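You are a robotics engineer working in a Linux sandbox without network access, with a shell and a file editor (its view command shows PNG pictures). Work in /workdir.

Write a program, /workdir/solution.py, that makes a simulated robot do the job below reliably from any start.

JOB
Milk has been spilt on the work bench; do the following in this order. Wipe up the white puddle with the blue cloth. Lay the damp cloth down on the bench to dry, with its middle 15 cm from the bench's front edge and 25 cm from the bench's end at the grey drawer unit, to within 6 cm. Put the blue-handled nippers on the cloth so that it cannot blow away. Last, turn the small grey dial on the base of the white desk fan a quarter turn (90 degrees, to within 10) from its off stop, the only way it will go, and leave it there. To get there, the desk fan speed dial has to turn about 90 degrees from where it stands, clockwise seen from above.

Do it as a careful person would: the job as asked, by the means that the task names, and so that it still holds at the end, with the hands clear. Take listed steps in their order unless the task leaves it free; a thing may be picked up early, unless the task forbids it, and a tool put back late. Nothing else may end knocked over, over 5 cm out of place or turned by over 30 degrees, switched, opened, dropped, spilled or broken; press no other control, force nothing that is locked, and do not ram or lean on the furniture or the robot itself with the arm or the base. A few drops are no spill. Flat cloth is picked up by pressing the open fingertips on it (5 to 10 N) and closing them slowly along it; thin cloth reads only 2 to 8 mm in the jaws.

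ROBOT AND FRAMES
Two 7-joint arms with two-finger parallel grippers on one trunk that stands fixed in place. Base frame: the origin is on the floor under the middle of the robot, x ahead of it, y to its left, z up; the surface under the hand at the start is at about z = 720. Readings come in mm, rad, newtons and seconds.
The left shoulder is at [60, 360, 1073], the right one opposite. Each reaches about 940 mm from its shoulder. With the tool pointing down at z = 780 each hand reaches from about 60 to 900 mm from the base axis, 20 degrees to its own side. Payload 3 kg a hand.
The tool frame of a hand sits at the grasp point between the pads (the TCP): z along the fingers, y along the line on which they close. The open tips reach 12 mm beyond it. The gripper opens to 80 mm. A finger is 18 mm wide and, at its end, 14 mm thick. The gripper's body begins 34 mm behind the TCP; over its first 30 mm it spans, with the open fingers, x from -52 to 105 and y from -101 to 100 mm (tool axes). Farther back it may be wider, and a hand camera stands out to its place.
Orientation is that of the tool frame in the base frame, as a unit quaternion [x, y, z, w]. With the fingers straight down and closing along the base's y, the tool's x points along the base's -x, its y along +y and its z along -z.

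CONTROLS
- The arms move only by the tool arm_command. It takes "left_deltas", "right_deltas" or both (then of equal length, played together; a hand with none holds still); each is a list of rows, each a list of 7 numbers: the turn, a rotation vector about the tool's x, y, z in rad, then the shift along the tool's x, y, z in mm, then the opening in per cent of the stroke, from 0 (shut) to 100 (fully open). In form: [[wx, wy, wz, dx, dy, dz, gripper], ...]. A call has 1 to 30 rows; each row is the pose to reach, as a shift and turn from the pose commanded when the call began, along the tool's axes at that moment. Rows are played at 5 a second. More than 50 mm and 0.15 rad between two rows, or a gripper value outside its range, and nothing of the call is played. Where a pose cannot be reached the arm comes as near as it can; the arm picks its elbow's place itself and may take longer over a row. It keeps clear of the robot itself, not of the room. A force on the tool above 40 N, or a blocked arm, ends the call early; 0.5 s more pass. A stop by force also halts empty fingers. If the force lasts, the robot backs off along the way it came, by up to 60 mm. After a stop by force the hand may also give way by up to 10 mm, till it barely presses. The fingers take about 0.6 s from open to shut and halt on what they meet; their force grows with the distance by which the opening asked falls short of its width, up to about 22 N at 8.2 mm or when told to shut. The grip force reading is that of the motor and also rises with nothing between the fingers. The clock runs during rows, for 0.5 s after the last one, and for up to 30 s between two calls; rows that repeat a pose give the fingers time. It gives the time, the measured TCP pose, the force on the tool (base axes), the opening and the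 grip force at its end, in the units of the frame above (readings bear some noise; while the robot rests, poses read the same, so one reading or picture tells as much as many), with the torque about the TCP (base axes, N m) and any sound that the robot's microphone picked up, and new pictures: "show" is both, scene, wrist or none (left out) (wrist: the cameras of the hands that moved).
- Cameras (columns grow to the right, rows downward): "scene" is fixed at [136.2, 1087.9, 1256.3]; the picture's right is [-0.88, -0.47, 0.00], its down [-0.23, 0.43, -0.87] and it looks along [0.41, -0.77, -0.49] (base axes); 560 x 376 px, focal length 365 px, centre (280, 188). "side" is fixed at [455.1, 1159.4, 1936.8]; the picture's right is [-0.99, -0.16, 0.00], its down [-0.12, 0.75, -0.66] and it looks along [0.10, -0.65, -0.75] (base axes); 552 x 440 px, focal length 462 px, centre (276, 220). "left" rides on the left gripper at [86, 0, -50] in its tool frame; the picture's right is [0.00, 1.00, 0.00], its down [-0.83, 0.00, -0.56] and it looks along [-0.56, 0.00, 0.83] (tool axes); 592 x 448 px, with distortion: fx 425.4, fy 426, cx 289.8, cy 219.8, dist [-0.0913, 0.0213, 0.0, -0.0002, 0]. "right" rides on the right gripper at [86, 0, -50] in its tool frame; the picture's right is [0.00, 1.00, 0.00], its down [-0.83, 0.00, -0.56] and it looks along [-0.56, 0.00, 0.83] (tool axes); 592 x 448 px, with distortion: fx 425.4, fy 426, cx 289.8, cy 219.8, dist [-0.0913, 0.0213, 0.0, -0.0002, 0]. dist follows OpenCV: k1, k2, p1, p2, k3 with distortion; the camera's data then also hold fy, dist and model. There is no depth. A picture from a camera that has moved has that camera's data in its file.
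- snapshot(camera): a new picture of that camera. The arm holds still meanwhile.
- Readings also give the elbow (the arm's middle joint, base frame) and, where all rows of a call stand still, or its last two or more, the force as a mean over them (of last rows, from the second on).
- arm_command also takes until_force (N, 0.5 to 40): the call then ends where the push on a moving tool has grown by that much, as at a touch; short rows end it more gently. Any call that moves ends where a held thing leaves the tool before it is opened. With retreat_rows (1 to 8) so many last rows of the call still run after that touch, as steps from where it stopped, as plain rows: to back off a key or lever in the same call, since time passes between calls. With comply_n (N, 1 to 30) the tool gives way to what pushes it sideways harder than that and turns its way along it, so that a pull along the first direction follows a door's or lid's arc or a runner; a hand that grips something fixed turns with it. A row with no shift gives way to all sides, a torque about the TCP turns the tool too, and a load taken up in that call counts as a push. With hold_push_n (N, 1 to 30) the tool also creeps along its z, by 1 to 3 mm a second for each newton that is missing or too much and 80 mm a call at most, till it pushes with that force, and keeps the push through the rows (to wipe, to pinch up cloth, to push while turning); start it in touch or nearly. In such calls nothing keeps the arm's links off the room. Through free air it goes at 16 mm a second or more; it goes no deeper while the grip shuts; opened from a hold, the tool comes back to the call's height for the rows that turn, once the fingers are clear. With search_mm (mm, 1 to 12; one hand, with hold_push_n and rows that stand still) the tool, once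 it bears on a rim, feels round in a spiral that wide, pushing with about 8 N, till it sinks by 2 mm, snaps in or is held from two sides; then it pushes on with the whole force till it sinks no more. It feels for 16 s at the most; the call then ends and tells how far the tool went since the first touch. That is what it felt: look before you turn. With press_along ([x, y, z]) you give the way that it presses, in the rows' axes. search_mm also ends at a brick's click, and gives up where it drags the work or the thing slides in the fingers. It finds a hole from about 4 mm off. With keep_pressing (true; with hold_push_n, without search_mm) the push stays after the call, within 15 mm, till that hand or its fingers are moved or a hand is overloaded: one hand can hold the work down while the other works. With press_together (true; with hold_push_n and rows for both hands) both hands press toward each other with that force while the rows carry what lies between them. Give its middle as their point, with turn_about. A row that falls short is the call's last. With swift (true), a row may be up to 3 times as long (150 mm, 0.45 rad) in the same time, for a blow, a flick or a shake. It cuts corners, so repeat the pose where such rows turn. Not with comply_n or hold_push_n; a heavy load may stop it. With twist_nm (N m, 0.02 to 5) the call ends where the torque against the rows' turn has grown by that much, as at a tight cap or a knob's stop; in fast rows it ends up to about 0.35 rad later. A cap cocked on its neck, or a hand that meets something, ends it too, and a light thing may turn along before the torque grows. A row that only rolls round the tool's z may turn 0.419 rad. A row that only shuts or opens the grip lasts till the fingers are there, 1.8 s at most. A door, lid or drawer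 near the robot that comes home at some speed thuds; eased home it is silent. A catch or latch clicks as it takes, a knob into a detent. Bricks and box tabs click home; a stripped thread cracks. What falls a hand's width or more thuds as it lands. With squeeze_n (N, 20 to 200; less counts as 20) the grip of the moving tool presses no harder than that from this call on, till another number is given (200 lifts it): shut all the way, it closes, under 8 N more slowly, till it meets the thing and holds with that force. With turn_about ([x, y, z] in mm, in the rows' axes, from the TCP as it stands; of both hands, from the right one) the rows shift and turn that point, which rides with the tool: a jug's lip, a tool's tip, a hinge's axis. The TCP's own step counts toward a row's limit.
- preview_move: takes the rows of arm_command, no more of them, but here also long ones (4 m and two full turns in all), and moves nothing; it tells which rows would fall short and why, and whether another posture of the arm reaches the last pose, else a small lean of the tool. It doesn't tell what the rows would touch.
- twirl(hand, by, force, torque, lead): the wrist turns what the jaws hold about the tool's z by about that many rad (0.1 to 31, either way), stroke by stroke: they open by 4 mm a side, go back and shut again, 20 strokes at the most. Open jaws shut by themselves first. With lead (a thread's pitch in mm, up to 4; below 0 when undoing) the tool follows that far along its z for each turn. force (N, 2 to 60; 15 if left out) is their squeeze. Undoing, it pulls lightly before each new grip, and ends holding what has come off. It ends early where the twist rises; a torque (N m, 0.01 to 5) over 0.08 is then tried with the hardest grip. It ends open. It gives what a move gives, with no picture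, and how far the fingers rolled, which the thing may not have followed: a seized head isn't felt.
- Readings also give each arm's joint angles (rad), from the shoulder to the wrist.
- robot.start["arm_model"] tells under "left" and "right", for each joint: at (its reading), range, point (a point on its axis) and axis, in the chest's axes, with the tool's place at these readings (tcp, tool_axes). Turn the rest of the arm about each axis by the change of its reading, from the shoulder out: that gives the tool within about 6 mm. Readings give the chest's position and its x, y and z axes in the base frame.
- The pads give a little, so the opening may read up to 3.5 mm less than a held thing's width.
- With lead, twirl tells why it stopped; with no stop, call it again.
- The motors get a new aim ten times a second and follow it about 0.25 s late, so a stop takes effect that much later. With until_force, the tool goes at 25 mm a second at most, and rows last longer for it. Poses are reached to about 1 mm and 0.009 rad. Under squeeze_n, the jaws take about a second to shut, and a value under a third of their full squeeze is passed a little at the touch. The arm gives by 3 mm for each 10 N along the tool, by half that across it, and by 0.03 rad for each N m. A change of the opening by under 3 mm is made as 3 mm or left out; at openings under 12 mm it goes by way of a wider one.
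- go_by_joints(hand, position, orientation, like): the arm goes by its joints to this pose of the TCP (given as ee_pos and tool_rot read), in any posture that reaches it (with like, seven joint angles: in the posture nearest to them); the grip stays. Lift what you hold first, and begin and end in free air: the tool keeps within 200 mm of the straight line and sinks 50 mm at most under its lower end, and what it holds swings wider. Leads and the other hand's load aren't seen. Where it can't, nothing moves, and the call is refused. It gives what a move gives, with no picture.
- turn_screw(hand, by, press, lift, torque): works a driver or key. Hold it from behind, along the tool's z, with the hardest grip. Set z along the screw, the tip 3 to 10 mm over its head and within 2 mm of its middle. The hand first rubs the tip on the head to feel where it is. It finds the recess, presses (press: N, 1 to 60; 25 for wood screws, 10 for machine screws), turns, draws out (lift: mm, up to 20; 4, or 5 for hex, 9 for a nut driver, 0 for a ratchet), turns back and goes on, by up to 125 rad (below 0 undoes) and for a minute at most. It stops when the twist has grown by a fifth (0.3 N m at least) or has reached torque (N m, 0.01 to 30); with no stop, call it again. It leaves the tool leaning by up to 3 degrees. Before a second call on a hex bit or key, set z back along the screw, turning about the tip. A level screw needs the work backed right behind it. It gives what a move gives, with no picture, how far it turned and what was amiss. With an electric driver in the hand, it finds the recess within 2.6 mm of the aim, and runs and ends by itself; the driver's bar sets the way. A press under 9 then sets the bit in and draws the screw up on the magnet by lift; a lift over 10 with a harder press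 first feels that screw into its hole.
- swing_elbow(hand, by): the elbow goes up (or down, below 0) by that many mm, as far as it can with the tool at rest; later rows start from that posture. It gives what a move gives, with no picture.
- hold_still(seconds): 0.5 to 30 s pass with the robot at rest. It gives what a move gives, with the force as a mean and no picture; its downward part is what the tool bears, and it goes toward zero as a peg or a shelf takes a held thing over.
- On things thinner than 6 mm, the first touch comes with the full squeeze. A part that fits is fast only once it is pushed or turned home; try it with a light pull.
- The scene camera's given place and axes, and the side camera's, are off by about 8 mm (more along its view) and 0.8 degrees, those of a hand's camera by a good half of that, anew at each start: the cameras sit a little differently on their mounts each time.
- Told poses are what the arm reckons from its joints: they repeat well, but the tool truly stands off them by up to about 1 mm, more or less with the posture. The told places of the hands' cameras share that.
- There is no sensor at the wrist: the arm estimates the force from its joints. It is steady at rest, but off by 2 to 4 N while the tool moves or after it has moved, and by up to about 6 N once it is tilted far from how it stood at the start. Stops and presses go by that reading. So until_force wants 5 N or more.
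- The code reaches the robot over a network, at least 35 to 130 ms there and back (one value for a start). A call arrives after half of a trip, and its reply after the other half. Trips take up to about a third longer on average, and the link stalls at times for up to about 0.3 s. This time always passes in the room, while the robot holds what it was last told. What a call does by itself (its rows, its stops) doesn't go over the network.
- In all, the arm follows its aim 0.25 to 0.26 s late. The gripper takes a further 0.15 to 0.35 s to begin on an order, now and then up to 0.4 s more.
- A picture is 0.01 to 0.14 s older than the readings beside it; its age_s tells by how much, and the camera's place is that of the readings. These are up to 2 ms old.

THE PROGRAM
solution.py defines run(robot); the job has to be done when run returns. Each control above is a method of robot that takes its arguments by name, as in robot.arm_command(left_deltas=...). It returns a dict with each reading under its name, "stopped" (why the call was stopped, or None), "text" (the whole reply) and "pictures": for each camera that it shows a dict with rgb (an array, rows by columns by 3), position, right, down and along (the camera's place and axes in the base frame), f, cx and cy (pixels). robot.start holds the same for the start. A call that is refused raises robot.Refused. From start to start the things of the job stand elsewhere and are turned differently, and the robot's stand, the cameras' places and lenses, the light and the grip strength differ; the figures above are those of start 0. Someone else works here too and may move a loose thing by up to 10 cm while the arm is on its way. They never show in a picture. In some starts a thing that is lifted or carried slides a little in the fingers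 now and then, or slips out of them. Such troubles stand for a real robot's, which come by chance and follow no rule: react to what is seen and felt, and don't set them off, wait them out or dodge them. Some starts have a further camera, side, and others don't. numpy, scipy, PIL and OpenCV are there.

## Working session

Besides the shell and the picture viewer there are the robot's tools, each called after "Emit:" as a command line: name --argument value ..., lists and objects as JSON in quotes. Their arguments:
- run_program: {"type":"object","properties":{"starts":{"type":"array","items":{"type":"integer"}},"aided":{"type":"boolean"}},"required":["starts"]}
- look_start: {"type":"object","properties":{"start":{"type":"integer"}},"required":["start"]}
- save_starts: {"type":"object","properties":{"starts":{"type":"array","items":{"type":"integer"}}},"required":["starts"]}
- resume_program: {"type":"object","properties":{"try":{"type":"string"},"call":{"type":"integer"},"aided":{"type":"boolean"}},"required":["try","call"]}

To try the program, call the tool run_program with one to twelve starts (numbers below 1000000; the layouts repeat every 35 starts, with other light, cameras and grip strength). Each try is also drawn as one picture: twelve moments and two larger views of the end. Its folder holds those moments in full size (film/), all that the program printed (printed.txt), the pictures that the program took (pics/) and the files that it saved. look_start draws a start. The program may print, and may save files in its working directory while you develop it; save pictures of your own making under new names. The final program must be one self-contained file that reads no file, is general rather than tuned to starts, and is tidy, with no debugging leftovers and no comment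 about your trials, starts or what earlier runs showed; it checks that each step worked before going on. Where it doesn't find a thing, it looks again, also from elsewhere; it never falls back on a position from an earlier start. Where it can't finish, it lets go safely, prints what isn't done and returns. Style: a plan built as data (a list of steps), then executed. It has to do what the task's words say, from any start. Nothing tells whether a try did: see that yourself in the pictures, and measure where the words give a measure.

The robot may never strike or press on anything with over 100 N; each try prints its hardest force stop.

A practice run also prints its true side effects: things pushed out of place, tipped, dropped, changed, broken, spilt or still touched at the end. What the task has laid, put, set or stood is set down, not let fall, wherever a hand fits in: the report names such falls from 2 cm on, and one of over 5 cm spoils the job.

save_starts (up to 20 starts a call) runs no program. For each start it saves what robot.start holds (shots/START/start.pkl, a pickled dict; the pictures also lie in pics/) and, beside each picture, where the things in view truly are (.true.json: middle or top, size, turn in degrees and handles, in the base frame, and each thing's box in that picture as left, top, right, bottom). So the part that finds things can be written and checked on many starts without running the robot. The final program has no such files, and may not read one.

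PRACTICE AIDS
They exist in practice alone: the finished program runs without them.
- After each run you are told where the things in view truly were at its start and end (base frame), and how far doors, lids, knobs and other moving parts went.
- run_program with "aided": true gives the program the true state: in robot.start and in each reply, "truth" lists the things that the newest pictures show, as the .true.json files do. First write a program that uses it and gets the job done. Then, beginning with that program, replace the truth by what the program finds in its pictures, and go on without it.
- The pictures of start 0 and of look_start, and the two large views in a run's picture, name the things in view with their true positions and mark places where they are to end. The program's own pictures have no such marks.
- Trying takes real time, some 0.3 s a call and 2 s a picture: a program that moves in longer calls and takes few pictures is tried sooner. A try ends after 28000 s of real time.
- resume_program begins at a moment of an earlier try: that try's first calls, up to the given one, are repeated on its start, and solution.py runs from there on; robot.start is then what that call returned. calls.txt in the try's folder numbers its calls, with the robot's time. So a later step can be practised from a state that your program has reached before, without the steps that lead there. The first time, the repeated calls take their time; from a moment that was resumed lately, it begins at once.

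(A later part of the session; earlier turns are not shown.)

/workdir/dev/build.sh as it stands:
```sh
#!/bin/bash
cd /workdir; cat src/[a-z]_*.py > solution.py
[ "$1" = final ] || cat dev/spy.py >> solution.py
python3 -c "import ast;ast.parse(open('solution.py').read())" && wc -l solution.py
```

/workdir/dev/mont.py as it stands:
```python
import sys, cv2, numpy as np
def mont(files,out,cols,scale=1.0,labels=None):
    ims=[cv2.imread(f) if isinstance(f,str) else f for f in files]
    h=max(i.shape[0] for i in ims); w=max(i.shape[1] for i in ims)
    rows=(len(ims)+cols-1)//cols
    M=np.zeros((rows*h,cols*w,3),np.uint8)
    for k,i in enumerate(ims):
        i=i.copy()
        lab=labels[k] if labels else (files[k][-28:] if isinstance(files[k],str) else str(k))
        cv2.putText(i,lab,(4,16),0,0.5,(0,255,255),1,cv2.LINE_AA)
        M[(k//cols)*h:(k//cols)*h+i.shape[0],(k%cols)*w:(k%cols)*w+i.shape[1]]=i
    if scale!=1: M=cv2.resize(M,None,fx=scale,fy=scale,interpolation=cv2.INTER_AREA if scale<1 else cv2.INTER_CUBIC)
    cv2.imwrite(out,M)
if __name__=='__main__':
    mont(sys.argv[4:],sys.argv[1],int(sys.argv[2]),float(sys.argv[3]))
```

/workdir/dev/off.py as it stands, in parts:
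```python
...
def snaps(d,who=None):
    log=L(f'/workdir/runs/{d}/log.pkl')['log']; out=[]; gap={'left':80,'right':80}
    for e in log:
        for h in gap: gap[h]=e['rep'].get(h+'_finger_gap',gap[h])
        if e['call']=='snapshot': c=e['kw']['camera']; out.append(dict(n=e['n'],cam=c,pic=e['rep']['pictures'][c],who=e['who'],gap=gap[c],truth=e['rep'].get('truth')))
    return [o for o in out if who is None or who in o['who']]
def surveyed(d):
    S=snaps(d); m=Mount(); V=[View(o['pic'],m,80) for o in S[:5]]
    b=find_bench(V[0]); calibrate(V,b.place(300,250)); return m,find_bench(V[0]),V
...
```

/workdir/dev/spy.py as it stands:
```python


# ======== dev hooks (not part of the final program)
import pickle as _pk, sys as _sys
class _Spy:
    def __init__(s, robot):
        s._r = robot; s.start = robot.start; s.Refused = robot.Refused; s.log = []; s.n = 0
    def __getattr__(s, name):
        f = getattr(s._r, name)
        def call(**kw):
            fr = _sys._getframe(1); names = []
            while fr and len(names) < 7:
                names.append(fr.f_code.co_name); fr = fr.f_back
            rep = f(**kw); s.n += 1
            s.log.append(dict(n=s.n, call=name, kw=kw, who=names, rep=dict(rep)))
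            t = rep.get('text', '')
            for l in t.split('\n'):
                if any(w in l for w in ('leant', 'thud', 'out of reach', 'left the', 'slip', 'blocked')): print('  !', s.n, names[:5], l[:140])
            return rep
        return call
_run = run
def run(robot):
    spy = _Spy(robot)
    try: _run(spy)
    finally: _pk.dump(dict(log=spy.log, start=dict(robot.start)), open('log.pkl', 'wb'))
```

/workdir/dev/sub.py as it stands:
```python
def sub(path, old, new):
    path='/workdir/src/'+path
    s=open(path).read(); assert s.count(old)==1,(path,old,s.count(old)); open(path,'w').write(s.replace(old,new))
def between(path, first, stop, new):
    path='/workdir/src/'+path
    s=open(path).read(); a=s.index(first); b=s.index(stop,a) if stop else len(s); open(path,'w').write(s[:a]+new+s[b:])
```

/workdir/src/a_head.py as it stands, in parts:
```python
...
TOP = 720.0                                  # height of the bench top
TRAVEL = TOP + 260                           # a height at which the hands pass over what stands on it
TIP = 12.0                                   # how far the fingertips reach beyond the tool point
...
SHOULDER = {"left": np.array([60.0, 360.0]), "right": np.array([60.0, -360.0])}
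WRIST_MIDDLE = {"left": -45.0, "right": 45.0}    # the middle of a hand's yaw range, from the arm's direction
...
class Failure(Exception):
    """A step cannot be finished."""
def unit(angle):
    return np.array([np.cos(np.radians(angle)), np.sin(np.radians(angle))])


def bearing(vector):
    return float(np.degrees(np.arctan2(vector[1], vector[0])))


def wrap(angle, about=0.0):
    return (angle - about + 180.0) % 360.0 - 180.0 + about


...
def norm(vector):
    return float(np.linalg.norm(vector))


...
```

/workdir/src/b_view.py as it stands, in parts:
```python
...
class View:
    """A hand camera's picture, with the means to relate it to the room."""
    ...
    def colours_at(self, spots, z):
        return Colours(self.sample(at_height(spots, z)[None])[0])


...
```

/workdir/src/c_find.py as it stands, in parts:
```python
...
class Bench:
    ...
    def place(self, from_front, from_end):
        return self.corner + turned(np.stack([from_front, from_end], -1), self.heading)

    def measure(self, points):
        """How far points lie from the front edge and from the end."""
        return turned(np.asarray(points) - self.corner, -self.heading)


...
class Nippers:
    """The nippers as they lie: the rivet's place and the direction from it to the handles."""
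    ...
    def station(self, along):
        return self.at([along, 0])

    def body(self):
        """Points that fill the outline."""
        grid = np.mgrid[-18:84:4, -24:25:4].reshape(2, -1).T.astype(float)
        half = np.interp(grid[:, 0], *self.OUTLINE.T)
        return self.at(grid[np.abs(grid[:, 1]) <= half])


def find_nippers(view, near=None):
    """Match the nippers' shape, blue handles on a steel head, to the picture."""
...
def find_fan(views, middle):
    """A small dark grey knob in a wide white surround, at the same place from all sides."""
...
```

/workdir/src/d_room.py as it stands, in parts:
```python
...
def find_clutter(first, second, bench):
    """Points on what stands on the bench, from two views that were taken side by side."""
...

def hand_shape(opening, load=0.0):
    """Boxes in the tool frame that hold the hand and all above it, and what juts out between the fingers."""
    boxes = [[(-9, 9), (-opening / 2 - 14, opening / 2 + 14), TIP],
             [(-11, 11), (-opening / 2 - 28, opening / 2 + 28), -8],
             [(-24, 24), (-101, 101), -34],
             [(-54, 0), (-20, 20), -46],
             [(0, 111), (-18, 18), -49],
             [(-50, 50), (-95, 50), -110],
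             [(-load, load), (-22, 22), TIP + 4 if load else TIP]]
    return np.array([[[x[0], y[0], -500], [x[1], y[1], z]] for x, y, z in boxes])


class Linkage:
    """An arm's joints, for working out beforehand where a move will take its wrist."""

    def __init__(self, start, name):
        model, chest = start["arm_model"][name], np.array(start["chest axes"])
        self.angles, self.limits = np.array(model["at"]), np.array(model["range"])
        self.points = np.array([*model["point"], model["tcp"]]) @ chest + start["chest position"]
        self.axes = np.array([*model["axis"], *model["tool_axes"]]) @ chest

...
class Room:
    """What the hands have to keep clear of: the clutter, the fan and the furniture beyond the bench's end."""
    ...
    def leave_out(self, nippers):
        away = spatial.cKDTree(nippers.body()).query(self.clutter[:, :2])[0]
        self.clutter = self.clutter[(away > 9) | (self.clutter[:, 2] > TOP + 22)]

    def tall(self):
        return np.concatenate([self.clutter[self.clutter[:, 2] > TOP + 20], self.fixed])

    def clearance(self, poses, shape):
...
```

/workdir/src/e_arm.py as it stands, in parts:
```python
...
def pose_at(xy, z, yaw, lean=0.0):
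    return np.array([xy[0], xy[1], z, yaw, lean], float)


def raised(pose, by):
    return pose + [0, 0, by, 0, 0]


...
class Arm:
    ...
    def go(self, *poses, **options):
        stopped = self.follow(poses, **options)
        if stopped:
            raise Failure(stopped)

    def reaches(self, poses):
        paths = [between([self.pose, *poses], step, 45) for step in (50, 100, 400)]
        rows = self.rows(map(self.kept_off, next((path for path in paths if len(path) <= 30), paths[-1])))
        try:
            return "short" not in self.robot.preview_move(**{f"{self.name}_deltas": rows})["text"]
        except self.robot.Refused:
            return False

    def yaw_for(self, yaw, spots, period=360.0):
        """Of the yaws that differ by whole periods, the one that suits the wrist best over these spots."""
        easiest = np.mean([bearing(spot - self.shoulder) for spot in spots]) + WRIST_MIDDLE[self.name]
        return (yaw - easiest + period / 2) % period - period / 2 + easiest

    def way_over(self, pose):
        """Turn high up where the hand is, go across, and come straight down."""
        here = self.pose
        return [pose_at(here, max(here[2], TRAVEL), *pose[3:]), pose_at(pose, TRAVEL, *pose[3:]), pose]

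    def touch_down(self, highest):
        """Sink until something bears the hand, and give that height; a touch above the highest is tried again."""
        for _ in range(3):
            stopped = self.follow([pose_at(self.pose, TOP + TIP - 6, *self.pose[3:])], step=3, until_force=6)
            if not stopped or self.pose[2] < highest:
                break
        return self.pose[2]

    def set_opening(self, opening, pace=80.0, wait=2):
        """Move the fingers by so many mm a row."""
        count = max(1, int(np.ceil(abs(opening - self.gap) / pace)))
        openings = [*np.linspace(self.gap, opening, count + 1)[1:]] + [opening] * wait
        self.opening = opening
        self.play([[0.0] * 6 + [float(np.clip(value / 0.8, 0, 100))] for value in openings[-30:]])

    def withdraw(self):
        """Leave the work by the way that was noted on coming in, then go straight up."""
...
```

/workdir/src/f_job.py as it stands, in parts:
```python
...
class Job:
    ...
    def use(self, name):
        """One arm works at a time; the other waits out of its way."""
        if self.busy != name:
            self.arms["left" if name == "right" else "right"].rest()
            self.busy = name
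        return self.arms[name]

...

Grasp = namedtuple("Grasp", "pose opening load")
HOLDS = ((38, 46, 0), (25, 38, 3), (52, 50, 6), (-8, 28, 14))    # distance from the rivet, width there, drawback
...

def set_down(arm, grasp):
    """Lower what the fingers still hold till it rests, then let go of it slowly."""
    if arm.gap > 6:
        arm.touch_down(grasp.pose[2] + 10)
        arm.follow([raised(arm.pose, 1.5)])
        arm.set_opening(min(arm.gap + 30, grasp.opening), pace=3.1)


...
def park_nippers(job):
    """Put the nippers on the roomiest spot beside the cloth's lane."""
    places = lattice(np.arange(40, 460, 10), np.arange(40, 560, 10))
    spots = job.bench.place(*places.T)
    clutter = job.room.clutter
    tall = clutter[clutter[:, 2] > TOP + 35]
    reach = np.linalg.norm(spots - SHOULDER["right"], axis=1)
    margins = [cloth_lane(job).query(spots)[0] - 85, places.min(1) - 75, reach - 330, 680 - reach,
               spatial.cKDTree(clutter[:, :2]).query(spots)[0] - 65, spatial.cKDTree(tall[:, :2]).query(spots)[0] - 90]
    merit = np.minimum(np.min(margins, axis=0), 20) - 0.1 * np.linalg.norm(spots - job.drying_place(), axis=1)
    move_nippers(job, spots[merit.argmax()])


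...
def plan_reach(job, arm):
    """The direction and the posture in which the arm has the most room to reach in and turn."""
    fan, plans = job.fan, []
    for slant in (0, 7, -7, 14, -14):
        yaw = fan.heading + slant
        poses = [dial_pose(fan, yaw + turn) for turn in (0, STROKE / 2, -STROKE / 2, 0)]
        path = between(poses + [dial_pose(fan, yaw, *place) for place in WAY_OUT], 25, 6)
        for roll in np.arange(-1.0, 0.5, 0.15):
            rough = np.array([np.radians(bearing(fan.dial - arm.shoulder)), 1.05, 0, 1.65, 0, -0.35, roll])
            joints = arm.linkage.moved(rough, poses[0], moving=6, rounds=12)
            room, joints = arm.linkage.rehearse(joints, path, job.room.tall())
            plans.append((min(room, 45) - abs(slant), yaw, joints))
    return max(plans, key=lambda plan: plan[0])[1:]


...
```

View /workdir/view/d.png

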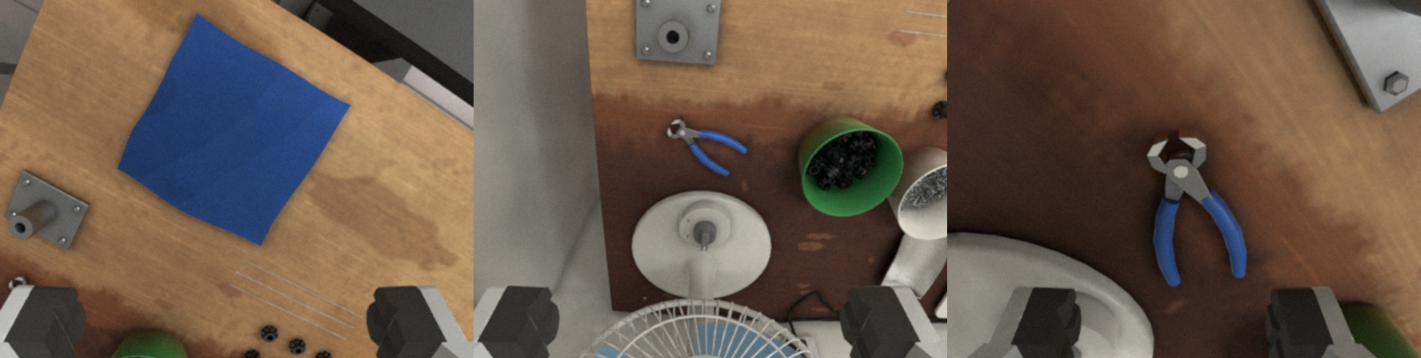

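```bash
cd /workdir && cat > /tmp/e.py <<'E'
exec(open('/workdir/dev/sub.py').read())
between('d_room.py','def hand_shape','class Linkage','''def hand_shape(opening):
    """Boxes in the tool frame that hold the hand and all above it."""
    boxes = [[(-9, 9), (-opening / 2 - 14, opening / 2 + 14), TIP],
             [(-11, 11), (-opening / 2 - 28, opening / 2 + 28), -8],
             [(-24, 24), (-101, 101), -34],
             [(-54, 0), (-20, 20), -46],
             [(0, 111), (-18, 18), -49],
             [(-50, 50), (-95, 50), -110]]
    return np.array([[[x[0], y[0], -500], [x[1], y[1], z]] for x, y, z in boxes])


''')
sub('d_room.py','''    def tall(self):
        return np.concatenate([self.clutter[self.clutter[:, 2] > TOP + 20], self.fixed])
''','''    def taller_than(self, height):
        points = np.concatenate([self.clutter, self.fixed])
        return points[points[:, 2] > TOP + height]
''')
s=open('/workdir/src/f_job.py').read().replace('job.room.tall()','job.room.taller_than(20)'); open('/workdir/src/f_job.py','w').write(s)
between('f_job.py','Grasp = namedtuple','def set_down','''Grasp = namedtuple("Grasp", "pose opening held")
HOLDS = ((38, 46, 0), (25, 38, 3), (52, 50, 6), (-8, 28, 20))    # distance from the rivet, width there, drawback
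HOVER = 80.0
LOW_CARRIES = ((10, 28), (10, 40), (4, 28), (4, 40))             # room to spare, and height over the bench
HIGH_CARRIES = ((4, 80),)


def grasps(job, arm, target):
    """The ways to take the nippers from above that leave the hand clear of everything, best first."""
    nippers, ranked = job.nippers, []
    for (along, width, drawback), skew, flip, lean in product(HOLDS, (0, 12, -12, 24, -24, 35, -35), (0, 180), (0, -20, 20)):
        spot = nippers.station(along)
        yaw = arm.yaw_for(nippers.heading + skew + flip, [spot, target])
        twist = max(abs(yaw - bearing(place - arm.shoulder) - WRIST_MIDDLE[arm.name]) for place in (spot, target))
        slant = np.radians(abs(skew))
        opening = min(80.0, width / np.cos(slant) + 18 * np.tan(slant) + 20)
        pose = pose_at(spot, TOP + TIP + 2 + abs(lean) / 8, yaw, lean)
        room = job.room.clearance([pose], hand_shape(opening))
        if room > 4 and twist < 160 and job.bench.measure(spot).min() > 5:
            cost = drawback + 0.3 * abs(skew) + abs(lean) + twist / 20 - 2 * min(room, 16)
            held = Nippers(spot - along * unit(nippers.heading + skew), nippers.heading + skew)
            ranked.append((cost, Grasp(pose, opening, held)))
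    return [grasp for _, grasp in sorted(ranked, key=lambda entry: entry[0])]


def carry_route(job, grasp, target, carries):
    """The lowest and shortest clear way from a grasp to over a target, as poses; None if there is none."""
    start = grasp.pose[:2]
    end = target + start - grasp.held.middle
    shape, load = hand_shape(grasp.opening), grasp.held.body() - start
    detours = [(start + end) / 2] + [start + far * unit(angle) for far in (50, 110) for angle in range(0, 360, 30)]
    detours.sort(key=lambda spot: norm(spot - start) + norm(spot - end))
    for margin, lift in carries:
        in_the_way = spatial.cKDTree(job.room.taller_than(lift - 8)[:, :2])
        for detour in detours:
            route = [pose_at(spot, grasp.pose[2] + lift, *grasp.pose[3:]) for spot in (start, detour, end)]
            path = between(route, 12, 90)
            if in_the_way.query([pose[:2] + load for pose in path])[0].min() > margin \\
                    and all(job.room.clearance([pose], shape) > margin for pose in route[:1] + path):
                return route
    return None


def plan_carry(job, arm, target):
    for carries, grasp in product((LOW_CARRIES, HIGH_CARRIES), grasps(job, arm, target)[:30]):
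        route = carry_route(job, grasp, target, carries)
        approach = arm.way_over(grasp.pose)
        if route and job.room.clearance(between(approach[:2], 25, 90), hand_shape(80)) > 4 \\
                and arm.reaches([*approach, *route, raised(route[-1], grasp.pose[2] - route[-1][2])]):
            return grasp, route
    raise Failure("no clear way to take the nippers")


def move_nippers(job, target):
    """Take the nippers from above, carry them low, and set them down with their middle on a target."""
    arm = job.use("right")
    grasp, route = plan_carry(job, arm, target)
    arm.opening = grasp.opening
    arm.go(*arm.way_over(raised(grasp.pose, HOVER)))
    view = arm.view()
    in_sight = view.colours_at(job.nippers.body(), TOP + 7).seen.mean() > 0.7
    seen = find_nippers(view, job.nippers.middle) if in_sight else job.nippers
    if seen is None or norm(seen.middle - job.nippers.middle) > 8 or abs(wrap(seen.heading - job.nippers.heading)) > 8:
        raise Failure("the nippers have moved")
    arm.go(raised(grasp.pose, 18) + [*(seen.middle - job.nippers.middle), 0, 0, 0], step=15)
    if arm.touch_down(grasp.pose[2] + 5) > grasp.pose[2] + 6:
        raise Failure("the fingers did not get down beside the nippers")
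    arm.go(raised(arm.pose, 2))
    arm.set_opening(0, pace=12, wait=4)
    try:
        if arm.gap < 10:
            raise Failure("the fingers missed the nippers")
        arm.go(route[0], step=10)
        arm.go(*route[1:], raised(route[-1], grasp.pose[2] + 22 - route[-1][2]), step=15)
    finally:
        set_down(arm, grasp)
        job.nippers = Nippers(grasp.held.rivet + (arm.pose - grasp.pose)[:2], grasp.held.heading)
    arm.withdraw()


''')
sub('f_job.py','''    clutter = job.room.clutter
    tall = clutter[clutter[:, 2] > TOP + 35]
''','''    clutter, tall = job.room.clutter, job.room.taller_than(35)
''')
E
python3 /tmp/e.py; dev/build.sh; cat > /tmp/q.py <<'E'
exec(open('/workdir/dev/off.py').read())
import types,time
for d in sys.argv[1:]:
    m,b,V=surveyed(d); S=snaps(d); fan=find_fan(V[1:],b.place(450,250))
    job=types.SimpleNamespace(bench=b,fan=fan,room=Room(find_clutter(*V[-2:],b),b,fan))
    o=[o for o in S if 'see_nippers' in o['who']][0]; job.nippers=find_nippers(View(o['pic'],m,80)); job.room.leave_out(job.nippers)
    arm=Arm.__new__(Arm); arm.name='right'; arm.shoulder=SHOULDER['right']; arm.reaches=lambda p:True; arm.way_over=lambda p:[pose_at((450,-300),1060,*p[3:]),pose_at(p,TRAVEL,*p[3:]),p]
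    t=time.time(); g,r=plan_carry(job,arm,b.place(150,250))
    print(d,g.pose.round(),'along %.0f'%((g.pose[:2]-g.held.rivet)@unit(g.held.heading)),'skew %.0f'%wrap(g.held.heading-job.nippers.heading),'room %.0f'%job.room.clearance([g.pose],hand_shape(g.opening)),'lift',r[0][2]-g.pose[2],r[1][:2].round(),'%.1fs'%(time.time()-t))
E
python3 /tmp/q.py 018_start114 018_start119 018_start120 018_start136 018_start137 018_start138 015_start10 015_start12
```

```text
1213 solution.py
018_start114 [ 623. -233.  734.   84.    0.] along -8 skew 0 room 21 lift 28.0 [ 623. -183.] 0.4s
018_start119 [ 659. -326.  734.  -51.    0.] along 52 skew -12 room 13 lift 40.0 [ 497. -280.] 0.8s
018_start120 [ 671. -315.  734.   29.    0.] along 25 skew -35 room 14 lift 28.0 [ 508. -259.] 0.4s
018_start136 [ 662. -387.  734.   18.    0.] along -8 skew 0 room 14 lift 40.0 [ 662. -277.] 0.6sTraceback (most recent call last):
  File "/tmp/q.py", line 6, in <module>
    o=[o for o in S if 'see_nippers' in o['who']][0]; job.nippers=find_nippers(View(o['pic'],m,80)); job.room.leave_out(job.nippers)
                                                                                                     ~~~~~~~~~~~~~~~~~~^^^^^^^^^^^^^
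  File "/workdir/src/d_room.py", line 94, in leave_out
    away = spatial.cKDTree(nippers.body()).query(self.clutter[:, :2])[0]
                           ^^^^^^^^^^^^
AttributeError: 'NoneType' object has no attribute 'body'
```

```bash
cd /workdir && sed -i 's/- 2 \* min(room, 16)/- 2 * min(room, 14)/' src/f_job.py && sed -i "s/o=\[o for o in S if 'see_nippers' in o\['who'\]\]\[0\]; job.nippers=find_nippers(View(o\['pic'\],m,80))/job.nippers=next(n for n in (find_nippers(View(o['pic'],m,80)) for o in S if 'see_nippers' in o['who']) if n and n.whole)/" /tmp/q.py && python3 /tmp/q.py 018_start114 018_start119 018_start120 018_start136 018_start137 018_start138 015_start10 015_start12; dev/build.sh
```

```text
018_start114 [ 619. -265.  734.   49.    0.] along 25 skew -35 room 11 lift 28.0 [ 619. -215.] 0.5s
018_start119 [ 659. -326.  734.  -51.    0.] along 52 skew -12 room 13 lift 40.0 [ 497. -280.] 0.9s
018_start120 [ 670. -315.  734.   28.    0.] along 25 skew -35 room 13 lift 28.0 [ 507. -260.] 0.6s
018_start136 [ 693. -376.  734.   30.    0.] along 25 skew 12 room 7 lift 40.0 [ 638. -281.] 0.8s
018_start137 [ 716. -366.  734.   87.    0.] along 38 skew -24 room 9 lift 28.0 [ 661. -270.] 1.3s
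018_start138 [ 721. -376.  734.  -46.    0.] along 25 skew 35 room 8 lift 28.0 [ 557. -335.] 1.4s
015_start10 [ 644. -141.  734.   87.    0.] along 38 skew 0 room 12 lift 28.0 [496. -93.] 0.4s
015_start12 [ 653. -303.  734.  138.    0.] along 52 skew -12 room 9 lift 40.0 [ 610. -278.] 0.9s
1213 solution.py
```

Emit:
run_program --starts '[106,109,112,127,129,134,135,121]'

```text
start 106: the program ran to its end; ended at 247 s after 135 calls; force stops 0; side effects: long wire1 was pushed out of place; long wire2 was pushed out of place; picture: runs/019_start106/film.png
truly, at the start (base frame, mm): microfibre cloth middle [553.0, 248.0, 723.0], its own corners [[453.0, 351.0, 725.0], [448.0, 154.0, 723.0], [646.0, 148.0, 723.0], [652.0, 345.0, 724.0]], 100% lying open; bare front of the bench top [375.0, 130.0, 720.0], turned -90.0 degrees; blue end nippers middle [565.0, -101.0, 725.0], turned 91.0 degrees; desk fan speed dial middle [835.0, -300.0, 767.0], turned to 0.0 degrees (shut 0.0, open 120.0); desk fan vanes middle [863.0, -300.0, 985.0], turned to 0.0 degrees (shut 0.0, open 180.0); spare end of the long tie wire middle [527.0, -96.0, 720.0], turned to 0.0 degrees (shut -130.0, open 130.0); handle of the blue end nippers middle [584.0, -100.0, 725.0], turned to 15.0 degrees (shut 0.0, open 15.0); spare end of the long tie wire middle [547.0, -96.0, 720.0], turned to 0.0 degrees (shut -130.0, open 130.0); spare end of the long tie wire middle [567.0, -96.0, 720.0], turned to 0.0 degrees (shut -130.0, open 130.0); spare end of the long tie wire middle [527.0, -79.0, 720.0], turned to 0.0 degrees (shut -130.0, open 130.0); spare end of the long tie wire middle [547.0, -79.0, 720.0], turned to 0.0 degrees (shut -130.0, open 130.0); spare end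 of the long tie wire middle [567.0, -79.0, 720.0], turned to 0.0 degrees (shut -130.0, open 130.0); green tub middle [720.0, -140.0, 753.0], turned -90.0 degrees; spare end of the long tie wire middle [527.0, -61.0, 720.0], turned -89.0 degrees; spare end of the long tie wire middle [547.0, -61.0, 720.0], turned -89.0 degrees; spare end of the long tie wire middle [567.0, -61.0, 720.0], turned -89.0 degrees
truly, at the end (base frame, mm): microfibre cloth middle [401.0, -198.0, 723.0], its own corners [[298.0, -98.0, 725.0], [300.0, -295.0, 723.0], [496.0, -296.0, 723.0], [497.0, -99.0, 725.0]], 100% lying open; bare front of the bench top [375.0, 130.0, 720.0], turned -90.0 degrees; blue end nippers middle [386.0, -184.0, 730.0], turned 127.0 degrees; desk fan speed dial middle [834.0, -300.0, 767.0], turned to 90.8 degrees (shut 0.0, open 120.0)
truly, parts that move: desk fan speed dial turns from 0 (shut) to 120 (open) degrees: 0 at the start, 0 to 90.8 on the way, 90.8 at the end; desk fan vanes turns from 0 (shut) to 180 (open) degrees: 0 at the start, 0 to 29973.4 on the way, 29973.4 at the end; spare end of the long tie wire turns from -130 (shut) to 130 (open) degrees: 0 at the start, 0 to 0 on the way, 0 at the end; handle of the blue end nippers turns from 0 (shut) to 15 (open) degrees: 15 at the start, -0 to 15 on the way, 15 at the end; spare end of the long tie wire turns from -130 (shut) to 130 (open) degrees: 0 at the start, 0 to 0 on the way, 0 at the end; spare end of the long tie wire turns from -130 (shut) to 130 (open) degrees: 0 at the start, 0 to 0 on the way, 0 at the end; spare end of the long tie wire turns from -130 (shut) to 130 (open) degrees: 0 at the start, 0 to 0 on the way, 0 at the end; spare end of the long tie wire turns from -130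 (shut) to 130 (open) degrees: 0 at the start, 0 to 0 on the way, 0 at the end
  ! 95 ['play', 'set_opening', 'set_down', 'move_nippers', 'weigh_down_cloth'] heard: thud
The dial stands at 0 degrees.
The dial stands at 93 degrees.
All done.

start 109: the program ran to its end; ended at 265 s after 151 calls; force stops 0; side effects: none; picture: runs/019_start109/film.png
truly, at the start (base frame, mm): microfibre cloth middle [553.0, 298.0, 723.0], its own corners [[453.0, 401.0, 725.0], [448.0, 204.0, 723.0], [646.0, 198.0, 723.0], [652.0, 395.0, 724.0]], 100% lying open; bare front of the bench top [375.0, 180.0, 720.0], turned -90.0 degrees; blue end nippers middle [556.0, -75.0, 725.0], turned 17.0 degrees; desk fan speed dial middle [835.0, -250.0, 767.0], turned to 0.0 degrees (shut 0.0, open 120.0); desk fan vanes middle [863.0, -250.0, 985.0], turned to 0.0 degrees (shut 0.0, open 180.0); spare end of the long tie wire middle [525.0, 104.0, 720.0], turned to -0.0 degrees (shut -130.0, open 130.0); spare end of the long tie wire middle [545.0, 104.0, 720.0], turned to -0.0 degrees (shut -130.0, open 130.0); single notch middle [605.0, 120.0, 726.0], turned -90.0 degrees; single runner middle [650.0, 120.0, 742.0], turned -90.0 degrees; handle of the blue end nippers middle [564.0, -93.0, 725.0], turned to 15.0 degrees (shut 0.0, open 15.0); single notch middle [605.0, 75.0, 726.0], turned -75.0 degrees; single runner middle [650.0, 75.0, 742.0], turned -70.0 degrees; single notch middle [605.0, 30.0, 726.0], turned -60.0 degrees; spare end of the long tie wire middle [527.0, -11.0, 720.0], turned -89.0 degrees; green tub middle [720.0, -90.0, 753.0], turned -90.0 degrees; single runner middle [650.0, 30.0, 742.0], turned -50.0 degrees
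truly, at the end (base frame, mm): microfibre cloth middle [398.0, -147.0, 723.0], its own corners [[296.0, -46.0, 725.0], [297.0, -243.0, 723.0], [493.0, -245.0, 723.0], [495.0, -47.0, 724.0]], 100% lying open; bare front of the bench top [375.0, 180.0, 720.0], turned -90.0 degrees; blue end nippers middle [397.0, -138.0, 730.0], turned 23.0 degrees; desk fan speed dial middle [834.0, -250.0, 767.0], turned to 91.4 degrees (shut 0.0, open 120.0); hand brush middle [610.0, -820.0, 929.0], turned -90.0 degrees
truly, parts that move: desk fan speed dial turns from 0 (shut) to 120 (open) degrees: 0 at the start, 0 to 91.4 on the way, 91.4 at the end; desk fan vanes turns from 0 (shut) to 180 (open) degrees: 0 at the start, 0 to 29871.2 on the way, 29871.2 at the end; spare end of the long tie wire turns from -130 (shut) to 130 (open) degrees: -0 at the start, -0 to -0 on the way, -0 at the end; spare end of the long tie wire turns from -130 (shut) to 130 (open) degrees: -0 at the start, -0 to -0 on the way, -0 at the end; handle of the blue end nippers turns from 0 (shut) to 15 (open) degrees: 15 at the start, -0 to 15 on the way, 15 at the end; spare end of the long tie wire turns from -130 (shut) to 130 (open) degrees: 0 at the start, 0 to 0 on the way, 0 at the end; spare end of the long tie wire turns from -130 (shut) to 130 (open) degrees: 0 at the start, 0 to 0 on the way, -0 at the end; spare end of the long tie wire turns from -130 (shut) to 130 (open) degrees: 0 at the start, 0 to 0 on the way, 0 at the end
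  ! 31 ['play', 'set_opening', 'set_down', 'move_nippers', 'park_nippers'] heard: thud
  ! 111 ['play', 'set_opening', 'set_down', 'move_nippers', 'weigh_down_cloth'] heard: thud
The dial stands at 0 degrees.
The dial stands at 92 degrees.
All done.

start 112: the program ran to its end; ended at 271 s after 151 calls; force stops 1, the hardest at 40 N; side effects: none; picture: runs/019_start112/film.png
truly, at the start (base frame, mm): microfibre cloth middle [553.0, 298.0, 723.0], its own corners [[453.0, 401.0, 725.0], [448.0, 204.0, 723.0], [646.0, 198.0, 723.0], [652.0, 395.0, 724.0]], 100% lying open; bare front of the bench top [375.0, 180.0, 720.0], turned -90.0 degrees; blue end nippers middle [538.0, -4.0, 726.0], turned -99.0 degrees; desk fan speed dial middle [835.0, -250.0, 767.0], turned to 0.0 degrees (shut 0.0, open 120.0); desk fan vanes middle [863.0, -250.0, 985.0], turned to 0.0 degrees (shut 0.0, open 180.0); single runner middle [650.0, 120.0, 742.0], turned -90.0 degrees; single notch middle [605.0, 120.0, 726.0], turned -90.0 degrees; spare end of the long tie wire middle [545.0, 121.0, 720.0], turned to -0.0 degrees (shut -130.0, open 130.0); spare end of the long tie wire middle [525.0, 121.0, 721.0], turned to -0.0 degrees (shut -130.0, open 130.0); green tub middle [720.0, -90.0, 753.0], turned -90.0 degrees; shaft with a handle middle [688.0, 400.0, 728.0], turned -177.0 degrees; spare end of the long tie wire middle [565.0, 104.0, 720.0], turned to -0.0 degrees (shut -130.0, open 130.0); desk fan middle [905.0, -250.0, 919.0], turned -90.0 degrees; spare end of the long tie wire middle [546.0, 86.0, 721.0], turned 91.0 degrees; spare end of the long tie wire middle [526.0, 86.0, 721.0], turned 91.0 degrees; single runner middle [650.0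, 75.0, 742.0], turned -70.0 degrees
truly, at the end (base frame, mm): microfibre cloth middle [396.0, -151.0, 723.0], its own corners [[294.0, -50.0, 725.0], [294.0, -247.0, 723.0], [489.0, -250.0, 723.0], [493.0, -53.0, 724.0]], 100% lying open; bare front of the bench top [375.0, 180.0, 720.0], turned -90.0 degrees; blue end nippers middle [402.0, -154.0, 730.0], turned -98.0 degrees; desk fan speed dial middle [834.0, -250.0, 767.0], turned to 90.6 degrees (shut 0.0, open 120.0); hand brush middle [610.0, -820.0, 929.0], turned -90.0 degrees
truly, parts that move: desk fan speed dial turns from 0 (shut) to 120 (open) degrees: 0 at the start, 0 to 90.6 on the way, 90.6 at the end; desk fan vanes turns from 0 (shut) to 180 (open) degrees: 0 at the start, 0 to 28911.5 on the way, 28911.5 at the end; spare end of the long tie wire turns from -130 (shut) to 130 (open) degrees: -0 at the start, -0 to -0 on the way, 0 at the end; spare end of the long tie wire turns from -130 (shut) to 130 (open) degrees: -0 at the start, -0 to -0 on the way, -0 at the end; spare end of the long tie wire turns from -130 (shut) to 130 (open) degrees: -0 at the start, -0 to -0 on the way, -0 at the end; spare end of the long tie wire turns from -130 (shut) to 130 (open) degrees: 0 at the start, 0 to 0 on the way, 0 at the end; spare end of the long tie wire turns from -130 (shut) to 130 (open) degrees: -0 at the start, -0 to -0 on the way, -0 at the end; spare end of the long tie wire turns from -130 (shut) to 130 (open) degrees: 0 at the start, 0 to 0 on the way, 0 at the end
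  ! 31 ['play', 'set_opening', 'set_down', 'move_nippers', 'park_nippers'] heard: thud
  ! 111 ['play', 'set_opening', 'set_down', 'move_nippers', 'weigh_down_cloth'] heard: thud, thud
The dial stands at 0 degrees.
The dial stands at 91 degrees.
All done.

start 127: the program ran to its end; ended at 274 s after 151 calls; force stops 0; side effects: none; picture: runs/019_start127/film.png
truly, at the start (base frame, mm): microfibre cloth middle [553.0, 298.0, 723.0], its own corners [[453.0, 401.0, 725.0], [448.0, 204.0, 723.0], [646.0, 198.0, 723.0], [652.0, 395.0, 724.0]], 100% lying open; bare front of the bench top [375.0, 180.0, 720.0], turned -90.0 degrees; blue end nippers middle [529.0, -18.0, 726.0], turned -99.0 degrees; desk fan speed dial middle [835.0, -250.0, 767.0], turned to 0.0 degrees (shut 0.0, open 120.0); desk fan vanes middle [863.0, -250.0, 985.0], turned to 0.0 degrees (shut 0.0, open 180.0); single runner middle [650.0, 120.0, 742.0], turned -90.0 degrees; single notch middle [605.0, 120.0, 726.0], turned -90.0 degrees; spare end of the long tie wire middle [565.0, 121.0, 720.0], turned to 0.0 degrees (shut -130.0, open 130.0); spare end of the long tie wire middle [545.0, 121.0, 720.0], turned to -0.0 degrees (shut -130.0, open 130.0); spare end of the long tie wire middle [525.0, 121.0, 720.0], turned to -0.0 degrees (shut -130.0, open 130.0); shaft with a handle middle [688.0, 400.0, 728.0], turned -177.0 degrees; spare end of the long tie wire middle [565.0, 104.0, 720.0], turned to -0.0 degrees (shut -130.0, open 130.0); spare end of the long tie wire middle [545.0, 104.0, 720.0], turned to 0.0 degrees (shut -130.0, open 130.0); spare end of the long tie wire middle [525.0, 104.0, 721.0], turned to 0.0 degrees (shut -130.0, open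 130.0); single runner middle [650.0, 75.0, 742.0], turned -70.0 degrees; spare end of the long tie wire middle [566.0, 86.0, 720.0], turned 91.0 degrees
truly, at the end (base frame, mm): microfibre cloth middle [404.0, -154.0, 723.0], its own corners [[301.0, -54.0, 725.0], [304.0, -252.0, 723.0], [499.0, -251.0, 723.0], [499.0, -53.0, 724.0]], 100% lying open; bare front of the bench top [375.0, 180.0, 720.0], turned -90.0 degrees; blue end nippers middle [412.0, -155.0, 730.0], turned -101.0 degrees; desk fan speed dial middle [834.0, -251.0, 767.0], turned to 91.7 degrees (shut 0.0, open 120.0); hand brush middle [610.0, -820.0, 929.0], turned -90.0 degrees
truly, parts that move: desk fan speed dial turns from 0 (shut) to 120 (open) degrees: 0 at the start, 0 to 91.7 on the way, 91.7 at the end; desk fan vanes turns from 0 (shut) to 180 (open) degrees: 0 at the start, 0 to 29819.9 on the way, 29819.9 at the end; spare end of the long tie wire turns from -130 (shut) to 130 (open) degrees: 0 at the start, 0 to 0 on the way, 0 at the end; spare end of the long tie wire turns from -130 (shut) to 130 (open) degrees: -0 at the start, -0 to -0 on the way, -0 at the end; spare end of the long tie wire turns from -130 (shut) to 130 (open) degrees: -0 at the start, -0 to -0 on the way, -0 at the end; spare end of the long tie wire turns from -130 (shut) to 130 (open) degrees: -0 at the start, -0 to -0 on the way, -0 at the end; spare end of the long tie wire turns from -130 (shut) to 130 (open) degrees: 0 at the start, 0 to 0 on the way, 0 at the end; spare end of the long tie wire turns from -130 (shut) to 130 (open) degrees: 0 at the start, 0 to 0 on the way, 0 at the end
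  ! 31 ['play', 'set_opening', 'set_down', 'move_nippers', 'park_nippers'] heard: thud
  ! 111 ['play', 'set_opening', 'set_down', 'move_nippers', 'weigh_down_cloth'] heard: thud
The dial stands at 0 degrees.
The dial stands at 93 degrees.
All done.

start 129: the program ran to its end; ended at 272 s after 150 calls; force stops 0; side effects: none; picture: runs/019_start129/film.png
truly, at the start (base frame, mm): microfibre cloth middle [552.0, 248.0, 723.0], its own corners [[453.0, 352.0, 725.0], [448.0, 155.0, 723.0], [646.0, 148.0, 723.0], [652.0, 345.0, 724.0]], 100% lying open; bare front of the bench top [375.0, 130.0, 720.0], turned -90.0 degrees; blue end nippers middle [504.0, -102.0, 725.0], turned -76.0 degrees; desk fan speed dial middle [835.0, -300.0, 767.0], turned to 0.0 degrees (shut 0.0, open 120.0); handle of the blue end nippers middle [485.0, -108.0, 725.0], turned to 15.0 degrees (shut 0.0, open 15.0); spare end of the long tie wire middle [527.0, -96.0, 720.0], turned to 0.0 degrees (shut -130.0, open 130.0); spare end of the long tie wire middle [527.0, -79.0, 720.0], turned to 0.0 degrees (shut -130.0, open 130.0); spare end of the long tie wire middle [527.0, -61.0, 720.0], turned -89.0 degrees; desk fan vanes middle [863.0, -300.0, 985.0], turned to 0.0 degrees (shut 0.0, open 180.0); green tub middle [720.0, -140.0, 753.0], turned -90.0 degrees; spare end of the long tie wire middle [525.0, 71.0, 720.0], turned to 0.0 degrees (shut -130.0, open 130.0); single notch middle [605.0, -20.0, 726.0], turned -60.0 degrees; single notch middle [605.0, 70.0, 726.0], turned -90.0 degrees; single runner middle [650.0, -20.0, 742.0], turned -50.0 degrees; single runner middle [650.0, 70.0, 742.0], turned -90.0 degrees; single notch middle [605.0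, 25.0, 726.0], turned -75.0 degrees
truly, at the end (base frame, mm): microfibre cloth middle [391.0, -197.0, 723.0], its own corners [[289.0, -96.0, 725.0], [290.0, -293.0, 723.0], [486.0, -295.0, 723.0], [487.0, -97.0, 724.0]], 100% lying open; bare front of the bench top [375.0, 130.0, 720.0], turned -90.0 degrees; blue end nippers middle [393.0, -204.0, 730.0], turned -110.0 degrees; desk fan speed dial middle [834.0, -299.0, 767.0], turned to 90.8 degrees (shut 0.0, open 120.0)
truly, parts that move: desk fan speed dial turns from 0 (shut) to 120 (open) degrees: 0 at the start, 0 to 90.9 on the way, 90.8 at the end; handle of the blue end nippers turns from 0 (shut) to 15 (open) degrees: 15 at the start, -0 to 15 on the way, 15 at the end; spare end of the long tie wire turns from -130 (shut) to 130 (open) degrees: 0 at the start, 0 to 0 on the way, 0 at the end; spare end of the long tie wire turns from -130 (shut) to 130 (open) degrees: 0 at the start, 0 to 0 on the way, 0 at the end; desk fan vanes turns from 0 (shut) to 180 (open) degrees: 0 at the start, 0 to 28404.4 on the way, 28404.4 at the end; spare end of the long tie wire turns from -130 (shut) to 130 (open) degrees: 0 at the start, 0 to 0 on the way, 0 at the end; spare end of the long tie wire turns from -130 (shut) to 130 (open) degrees: 0 at the start, 0 to 0 on the way, 0 at the end; spare end of the long tie wire turns from -130 (shut) to 130 (open) degrees: 0 at the start, 0 to 0 on the way, 0 at the end
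  ! 31 ['play', 'set_opening', 'set_down', 'move_nippers', 'park_nippers'] heard: thud
  ! 111 ['play', 'set_opening', 'set_down', 'move_nippers', 'weigh_down_cloth'] heard: thud
The dial stands at 0 degrees.
The dial stands at 92 degrees.
All done.

start 134: the program ran to its end; ended at 281 s after 151 calls; force stops 1, the hardest at 40 N; side effects: none; picture: runs/019_start134/film.png
truly, at the start (base frame, mm): microfibre cloth middle [503.0, 298.0, 723.0], its own corners [[403.0, 401.0, 725.0], [398.0, 204.0, 723.0], [596.0, 198.0, 723.0], [602.0, 395.0, 724.0]], 100% lying open; bare front of the bench top [325.0, 180.0, 720.0], turned -90.0 degrees; blue end nippers middle [455.0, -37.0, 725.0], turned -152.0 degrees; desk fan speed dial middle [785.0, -250.0, 767.0], turned to 0.0 degrees (shut 0.0, open 120.0); desk fan vanes middle [813.0, -250.0, 985.0], turned to 0.0 degrees (shut 0.0, open 180.0); desk fan middle [855.0, -250.0, 919.0], turned -90.0 degrees; green tub middle [670.0, -90.0, 753.0], turned -90.0 degrees; single runner middle [600.0, 120.0, 742.0], turned -90.0 degrees; single notch middle [555.0, 120.0, 726.0], turned -90.0 degrees; spare end of the long tie wire middle [515.0, 121.0, 720.0], turned to 0.0 degrees (shut -130.0, open 130.0); shaft with a handle middle [638.0, 400.0, 728.0], turned -177.0 degrees; spare end of the long tie wire middle [495.0, 121.0, 721.0], turned to -0.0 degrees (shut -130.0, open 130.0); spare end of the long tie wire middle [515.0, 104.0, 720.0], turned to -0.0 degrees (shut -130.0, open 130.0); spare end of the long tie wire middle [495.0, 104.0, 721.0], turned to -0.0 degrees (shut -130.0, open 130.0); single runner middle [600.0, 75.0, 742.0], turned -70.0 degrees; spare end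 of the long tie wire middle [516.0, 86.0, 720.0], turned 91.0 degrees
truly, at the end (base frame, mm): microfibre cloth middle [342.0, -156.0, 723.0], its own corners [[239.0, -56.0, 725.0], [242.0, -253.0, 723.0], [437.0, -253.0, 723.0], [437.0, -56.0, 724.0]], 100% lying open; bare front of the bench top [325.0, 180.0, 720.0], turned -90.0 degrees; blue end nippers middle [345.0, -163.0, 730.0], turned -147.0 degrees; desk fan speed dial middle [783.0, -251.0, 767.0], turned to 89.3 degrees (shut 0.0, open 120.0); hand brush middle [560.0, -820.0, 929.0], turned -90.0 degrees
truly, parts that move: desk fan speed dial turns from 0 (shut) to 120 (open) degrees: 0 at the start, 0 to 89.4 on the way, 89.3 at the end; desk fan vanes turns from 0 (shut) to 180 (open) degrees: 0 at the start, 0 to 30327.4 on the way, 30327.4 at the end; spare end of the long tie wire turns from -130 (shut) to 130 (open) degrees: 0 at the start, 0 to 0 on the way, 0 at the end; spare end of the long tie wire turns from -130 (shut) to 130 (open) degrees: -0 at the start, -0 to -0 on the way, -0 at the end; spare end of the long tie wire turns from -130 (shut) to 130 (open) degrees: -0 at the start, -0 to -0 on the way, -0 at the end; spare end of the long tie wire turns from -130 (shut) to 130 (open) degrees: -0 at the start, -0 to -0 on the way, -0 at the end; handle of the blue end nippers turns from 0 (shut) to 15 (open) degrees: 15 at the start, -0 to 15 on the way, 15 at the end; spare end of the long tie wire turns from -130 (shut) to 130 (open) degrees: 0 at the start, 0 to 0 on the way, 0 at the end
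  ! 31 ['play', 'set_opening', 'set_down', 'move_nippers', 'park_nippers'] heard: thud
  ! 111 ['play', 'set_opening', 'set_down', 'move_nippers', 'weigh_down_cloth'] heard: thud
The dial stands at 0 degrees.
The dial stands at 89 degrees.
All done.

start 135: the program ran to its end; ended at 270 s after 151 calls; force stops 0; side effects: none; picture: runs/019_start135/film.png
truly, at the start (base frame, mm): microfibre cloth middle [553.0, 198.0, 723.0], its own corners [[453.0, 301.0, 725.0], [448.0, 104.0, 723.0], [646.0, 98.0, 723.0], [652.0, 295.0, 724.0]], 100% lying open; bare front of the bench top [375.0, 80.0, 720.0], turned -90.0 degrees; blue end nippers middle [518.0, -127.0, 726.0], turned -175.0 degrees; desk fan speed dial middle [835.0, -350.0, 767.0], turned to 0.0 degrees (shut 0.0, open 120.0); spare end of the long tie wire middle [527.0, -146.0, 720.0], turned to -0.0 degrees (shut -130.0, open 130.0); spare end of the long tie wire middle [547.0, -146.0, 720.0], turned to 0.0 degrees (shut -130.0, open 130.0); handle of the blue end nippers middle [515.0, -107.0, 725.0], turned to 15.0 degrees (shut 0.0, open 15.0); shaft with a handle middle [688.0, 300.0, 728.0], turned -177.0 degrees; single runner middle [650.0, 20.0, 742.0], turned -90.0 degrees; umbrella shaft middle [723.0, 300.0, 724.0], turned 0.0 degrees; parts scale tare button middle [834.0, 115.0, 739.0], slid to -0.0 (shut 0.0, open 2.0); umbrella shaft middle [757.0, 300.0, 724.0], turned 0.0 degrees; single notch middle [605.0, -70.0, 726.0], turned -60.0 degrees; single notch middle [605.0, 20.0, 726.0], turned -90.0 degrees; green tub middle [720.0, -190.0, 753.0], turned -90.0 degrees; single runner middle [650.0, -25.0, 742.0], turned -70.0 degrees
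truly, at the end (base frame, mm): microfibre cloth middle [399.0, -249.0, 723.0], its own corners [[296.0, -149.0, 725.0], [298.0, -346.0, 723.0], [494.0, -346.0, 723.0], [495.0, -149.0, 724.0]], 100% lying open; bare front of the bench top [375.0, 80.0, 720.0], turned -90.0 degrees; blue end nippers middle [397.0, -259.0, 730.0], turned -146.0 degrees; desk fan speed dial middle [834.0, -348.0, 767.0], turned to 89.3 degrees (shut 0.0, open 120.0); handle of the blue end nippers middle [385.0, -243.0, 730.0], turned to 15.0 degrees (shut 0.0, open 15.0)
truly, parts that move: desk fan speed dial turns from 0 (shut) to 120 (open) degrees: 0 at the start, 0 to 89.3 on the way, 89.3 at the end; spare end of the long tie wire turns from -130 (shut) to 130 (open) degrees: -0 at the start, -0 to -0 on the way, -0 at the end; spare end of the long tie wire turns from -130 (shut) to 130 (open) degrees: 0 at the start, 0 to 0 on the way, 0 at the end; handle of the blue end nippers turns from 0 (shut) to 15 (open) degrees: 15 at the start, -0 to 15 on the way, 15 at the end; parts scale tare button slides from 0 (shut) to 2 (open) mm: -0 at the start, -0 to -0 on the way, -0 at the end; spare end of the long tie wire turns from -130 (shut) to 130 (open) degrees: -0 at the start, -0 to -0 on the way, -0 at the end; spare end of the long tie wire turns from -130 (shut) to 130 (open) degrees: -0 at the start, -0 to -0 on the way, -0 at the end; desk fan vanes turns from 0 (shut) to 180 (open) degrees: 0 at the start, 0 to 30023.6 on the way, 30023.6 at the end
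  ! 29 ['play', 'set_opening', 'set_down', 'move_nippers', 'park_nippers'] heard: thud
  ! 112 ['play', 'set_opening', 'set_down', 'move_nippers', 'weigh_down_cloth'] heard: thud
The dial stands at 0 degrees.
The dial stands at 90 degrees.
All done.

start 121: the program ran to its end; ended at 260 s after 135 calls; force stops 0; side effects: none; picture: runs/019_start121/film.png
truly, at the start (base frame, mm): microfibre cloth middle [502.0, 198.0, 723.0], its own corners [[403.0, 302.0, 725.0], [398.0, 105.0, 723.0], [596.0, 98.0, 723.0], [602.0, 295.0, 724.0]], 100% lying open; bare front of the bench top [325.0, 80.0, 720.0], turned -90.0 degrees; blue end nippers middle [444.0, -462.0, 725.0], turned -87.0 degrees; desk fan speed dial middle [785.0, -350.0, 767.0], turned to 0.0 degrees (shut 0.0, open 120.0); desk fan vanes middle [813.0, -350.0, 985.0], turned to 0.0 degrees (shut 0.0, open 180.0); handle of the blue end nippers middle [424.0, -464.0, 725.0], turned to 15.0 degrees (shut 0.0, open 15.0); single notch middle [555.0, 20.0, 726.0], turned -90.0 degrees; single notch middle [555.0, -25.0, 726.0], turned -75.0 degrees; single runner middle [600.0, 20.0, 742.0], turned -90.0 degrees; single runner middle [600.0, -25.0, 742.0], turned -70.0 degrees; single notch middle [555.0, -70.0, 726.0], turned -60.0 degrees; spare end of the long tie wire middle [497.0, -129.0, 720.0], turned to 0.0 degrees (shut -130.0, open 130.0); single runner middle [600.0, -70.0, 742.0], turned -50.0 degrees; spare end of the long tie wire middle [477.0, -146.0, 720.0], turned to 0.0 degrees (shut -130.0, open 130.0); desk fan middle [855.0, -350.0, 919.0], turned -90.0 degrees; green tub middle [670.0, -190.0, 753.0], turned -90.0 degrees
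truly, at the end (base frame, mm): microfibre cloth middle [348.0, -251.0, 723.0], its own corners [[247.0, -150.0, 725.0], [246.0, -347.0, 723.0], [442.0, -350.0, 723.0], [445.0, -152.0, 724.0]], 100% lying open; bare front of the bench top [325.0, 80.0, 720.0], turned -90.0 degrees; blue end nippers middle [359.0, -252.0, 730.0], turned -86.0 degrees; desk fan speed dial middle [784.0, -347.0, 767.0], turned to 90.5 degrees (shut 0.0, open 120.0); handle of the blue end nippers middle [339.0, -255.0, 730.0], turned to 15.0 degrees (shut 0.0, open 15.0); umbrella handle middle [637.0, 591.0, 732.0], turned -177.0 degrees
truly, parts that move: desk fan speed dial turns from 0 (shut) to 120 (open) degrees: 0 at the start, 0 to 90.5 on the way, 90.5 at the end; desk fan vanes turns from 0 (shut) to 180 (open) degrees: 0 at the start, 0 to 30781.3 on the way, 30781.3 at the end; handle of the blue end nippers turns from 0 (shut) to 15 (open) degrees: 15 at the start, -0 to 15 on the way, 15 at the end; spare end of the long tie wire turns from -130 (shut) to 130 (open) degrees: 0 at the start, 0 to 0 on the way, 0 at the end; spare end of the long tie wire turns from -130 (shut) to 130 (open) degrees: 0 at the start, 0 to 0 on the way, 0 at the end; spare end of the long tie wire turns from -130 (shut) to 130 (open) degrees: 0 at the start, 0 to 0 on the way, 0 at the end; spare end of the long tie wire turns from -130 (shut) to 130 (open) degrees: 0 at the start, 0 to 0 on the way, 0 at the end; spare end of the long tie wire turns from -130 (shut) to 130 (open) degrees: 0 at the start, 0 to 0 on the way, 0 at the end
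  ! 95 ['play', 'set_opening', 'set_down', 'move_nippers', 'weigh_down_cloth'] heard: thud
The dial stands at 0 degrees.
The dial stands at 90 degrees.
All done.
```

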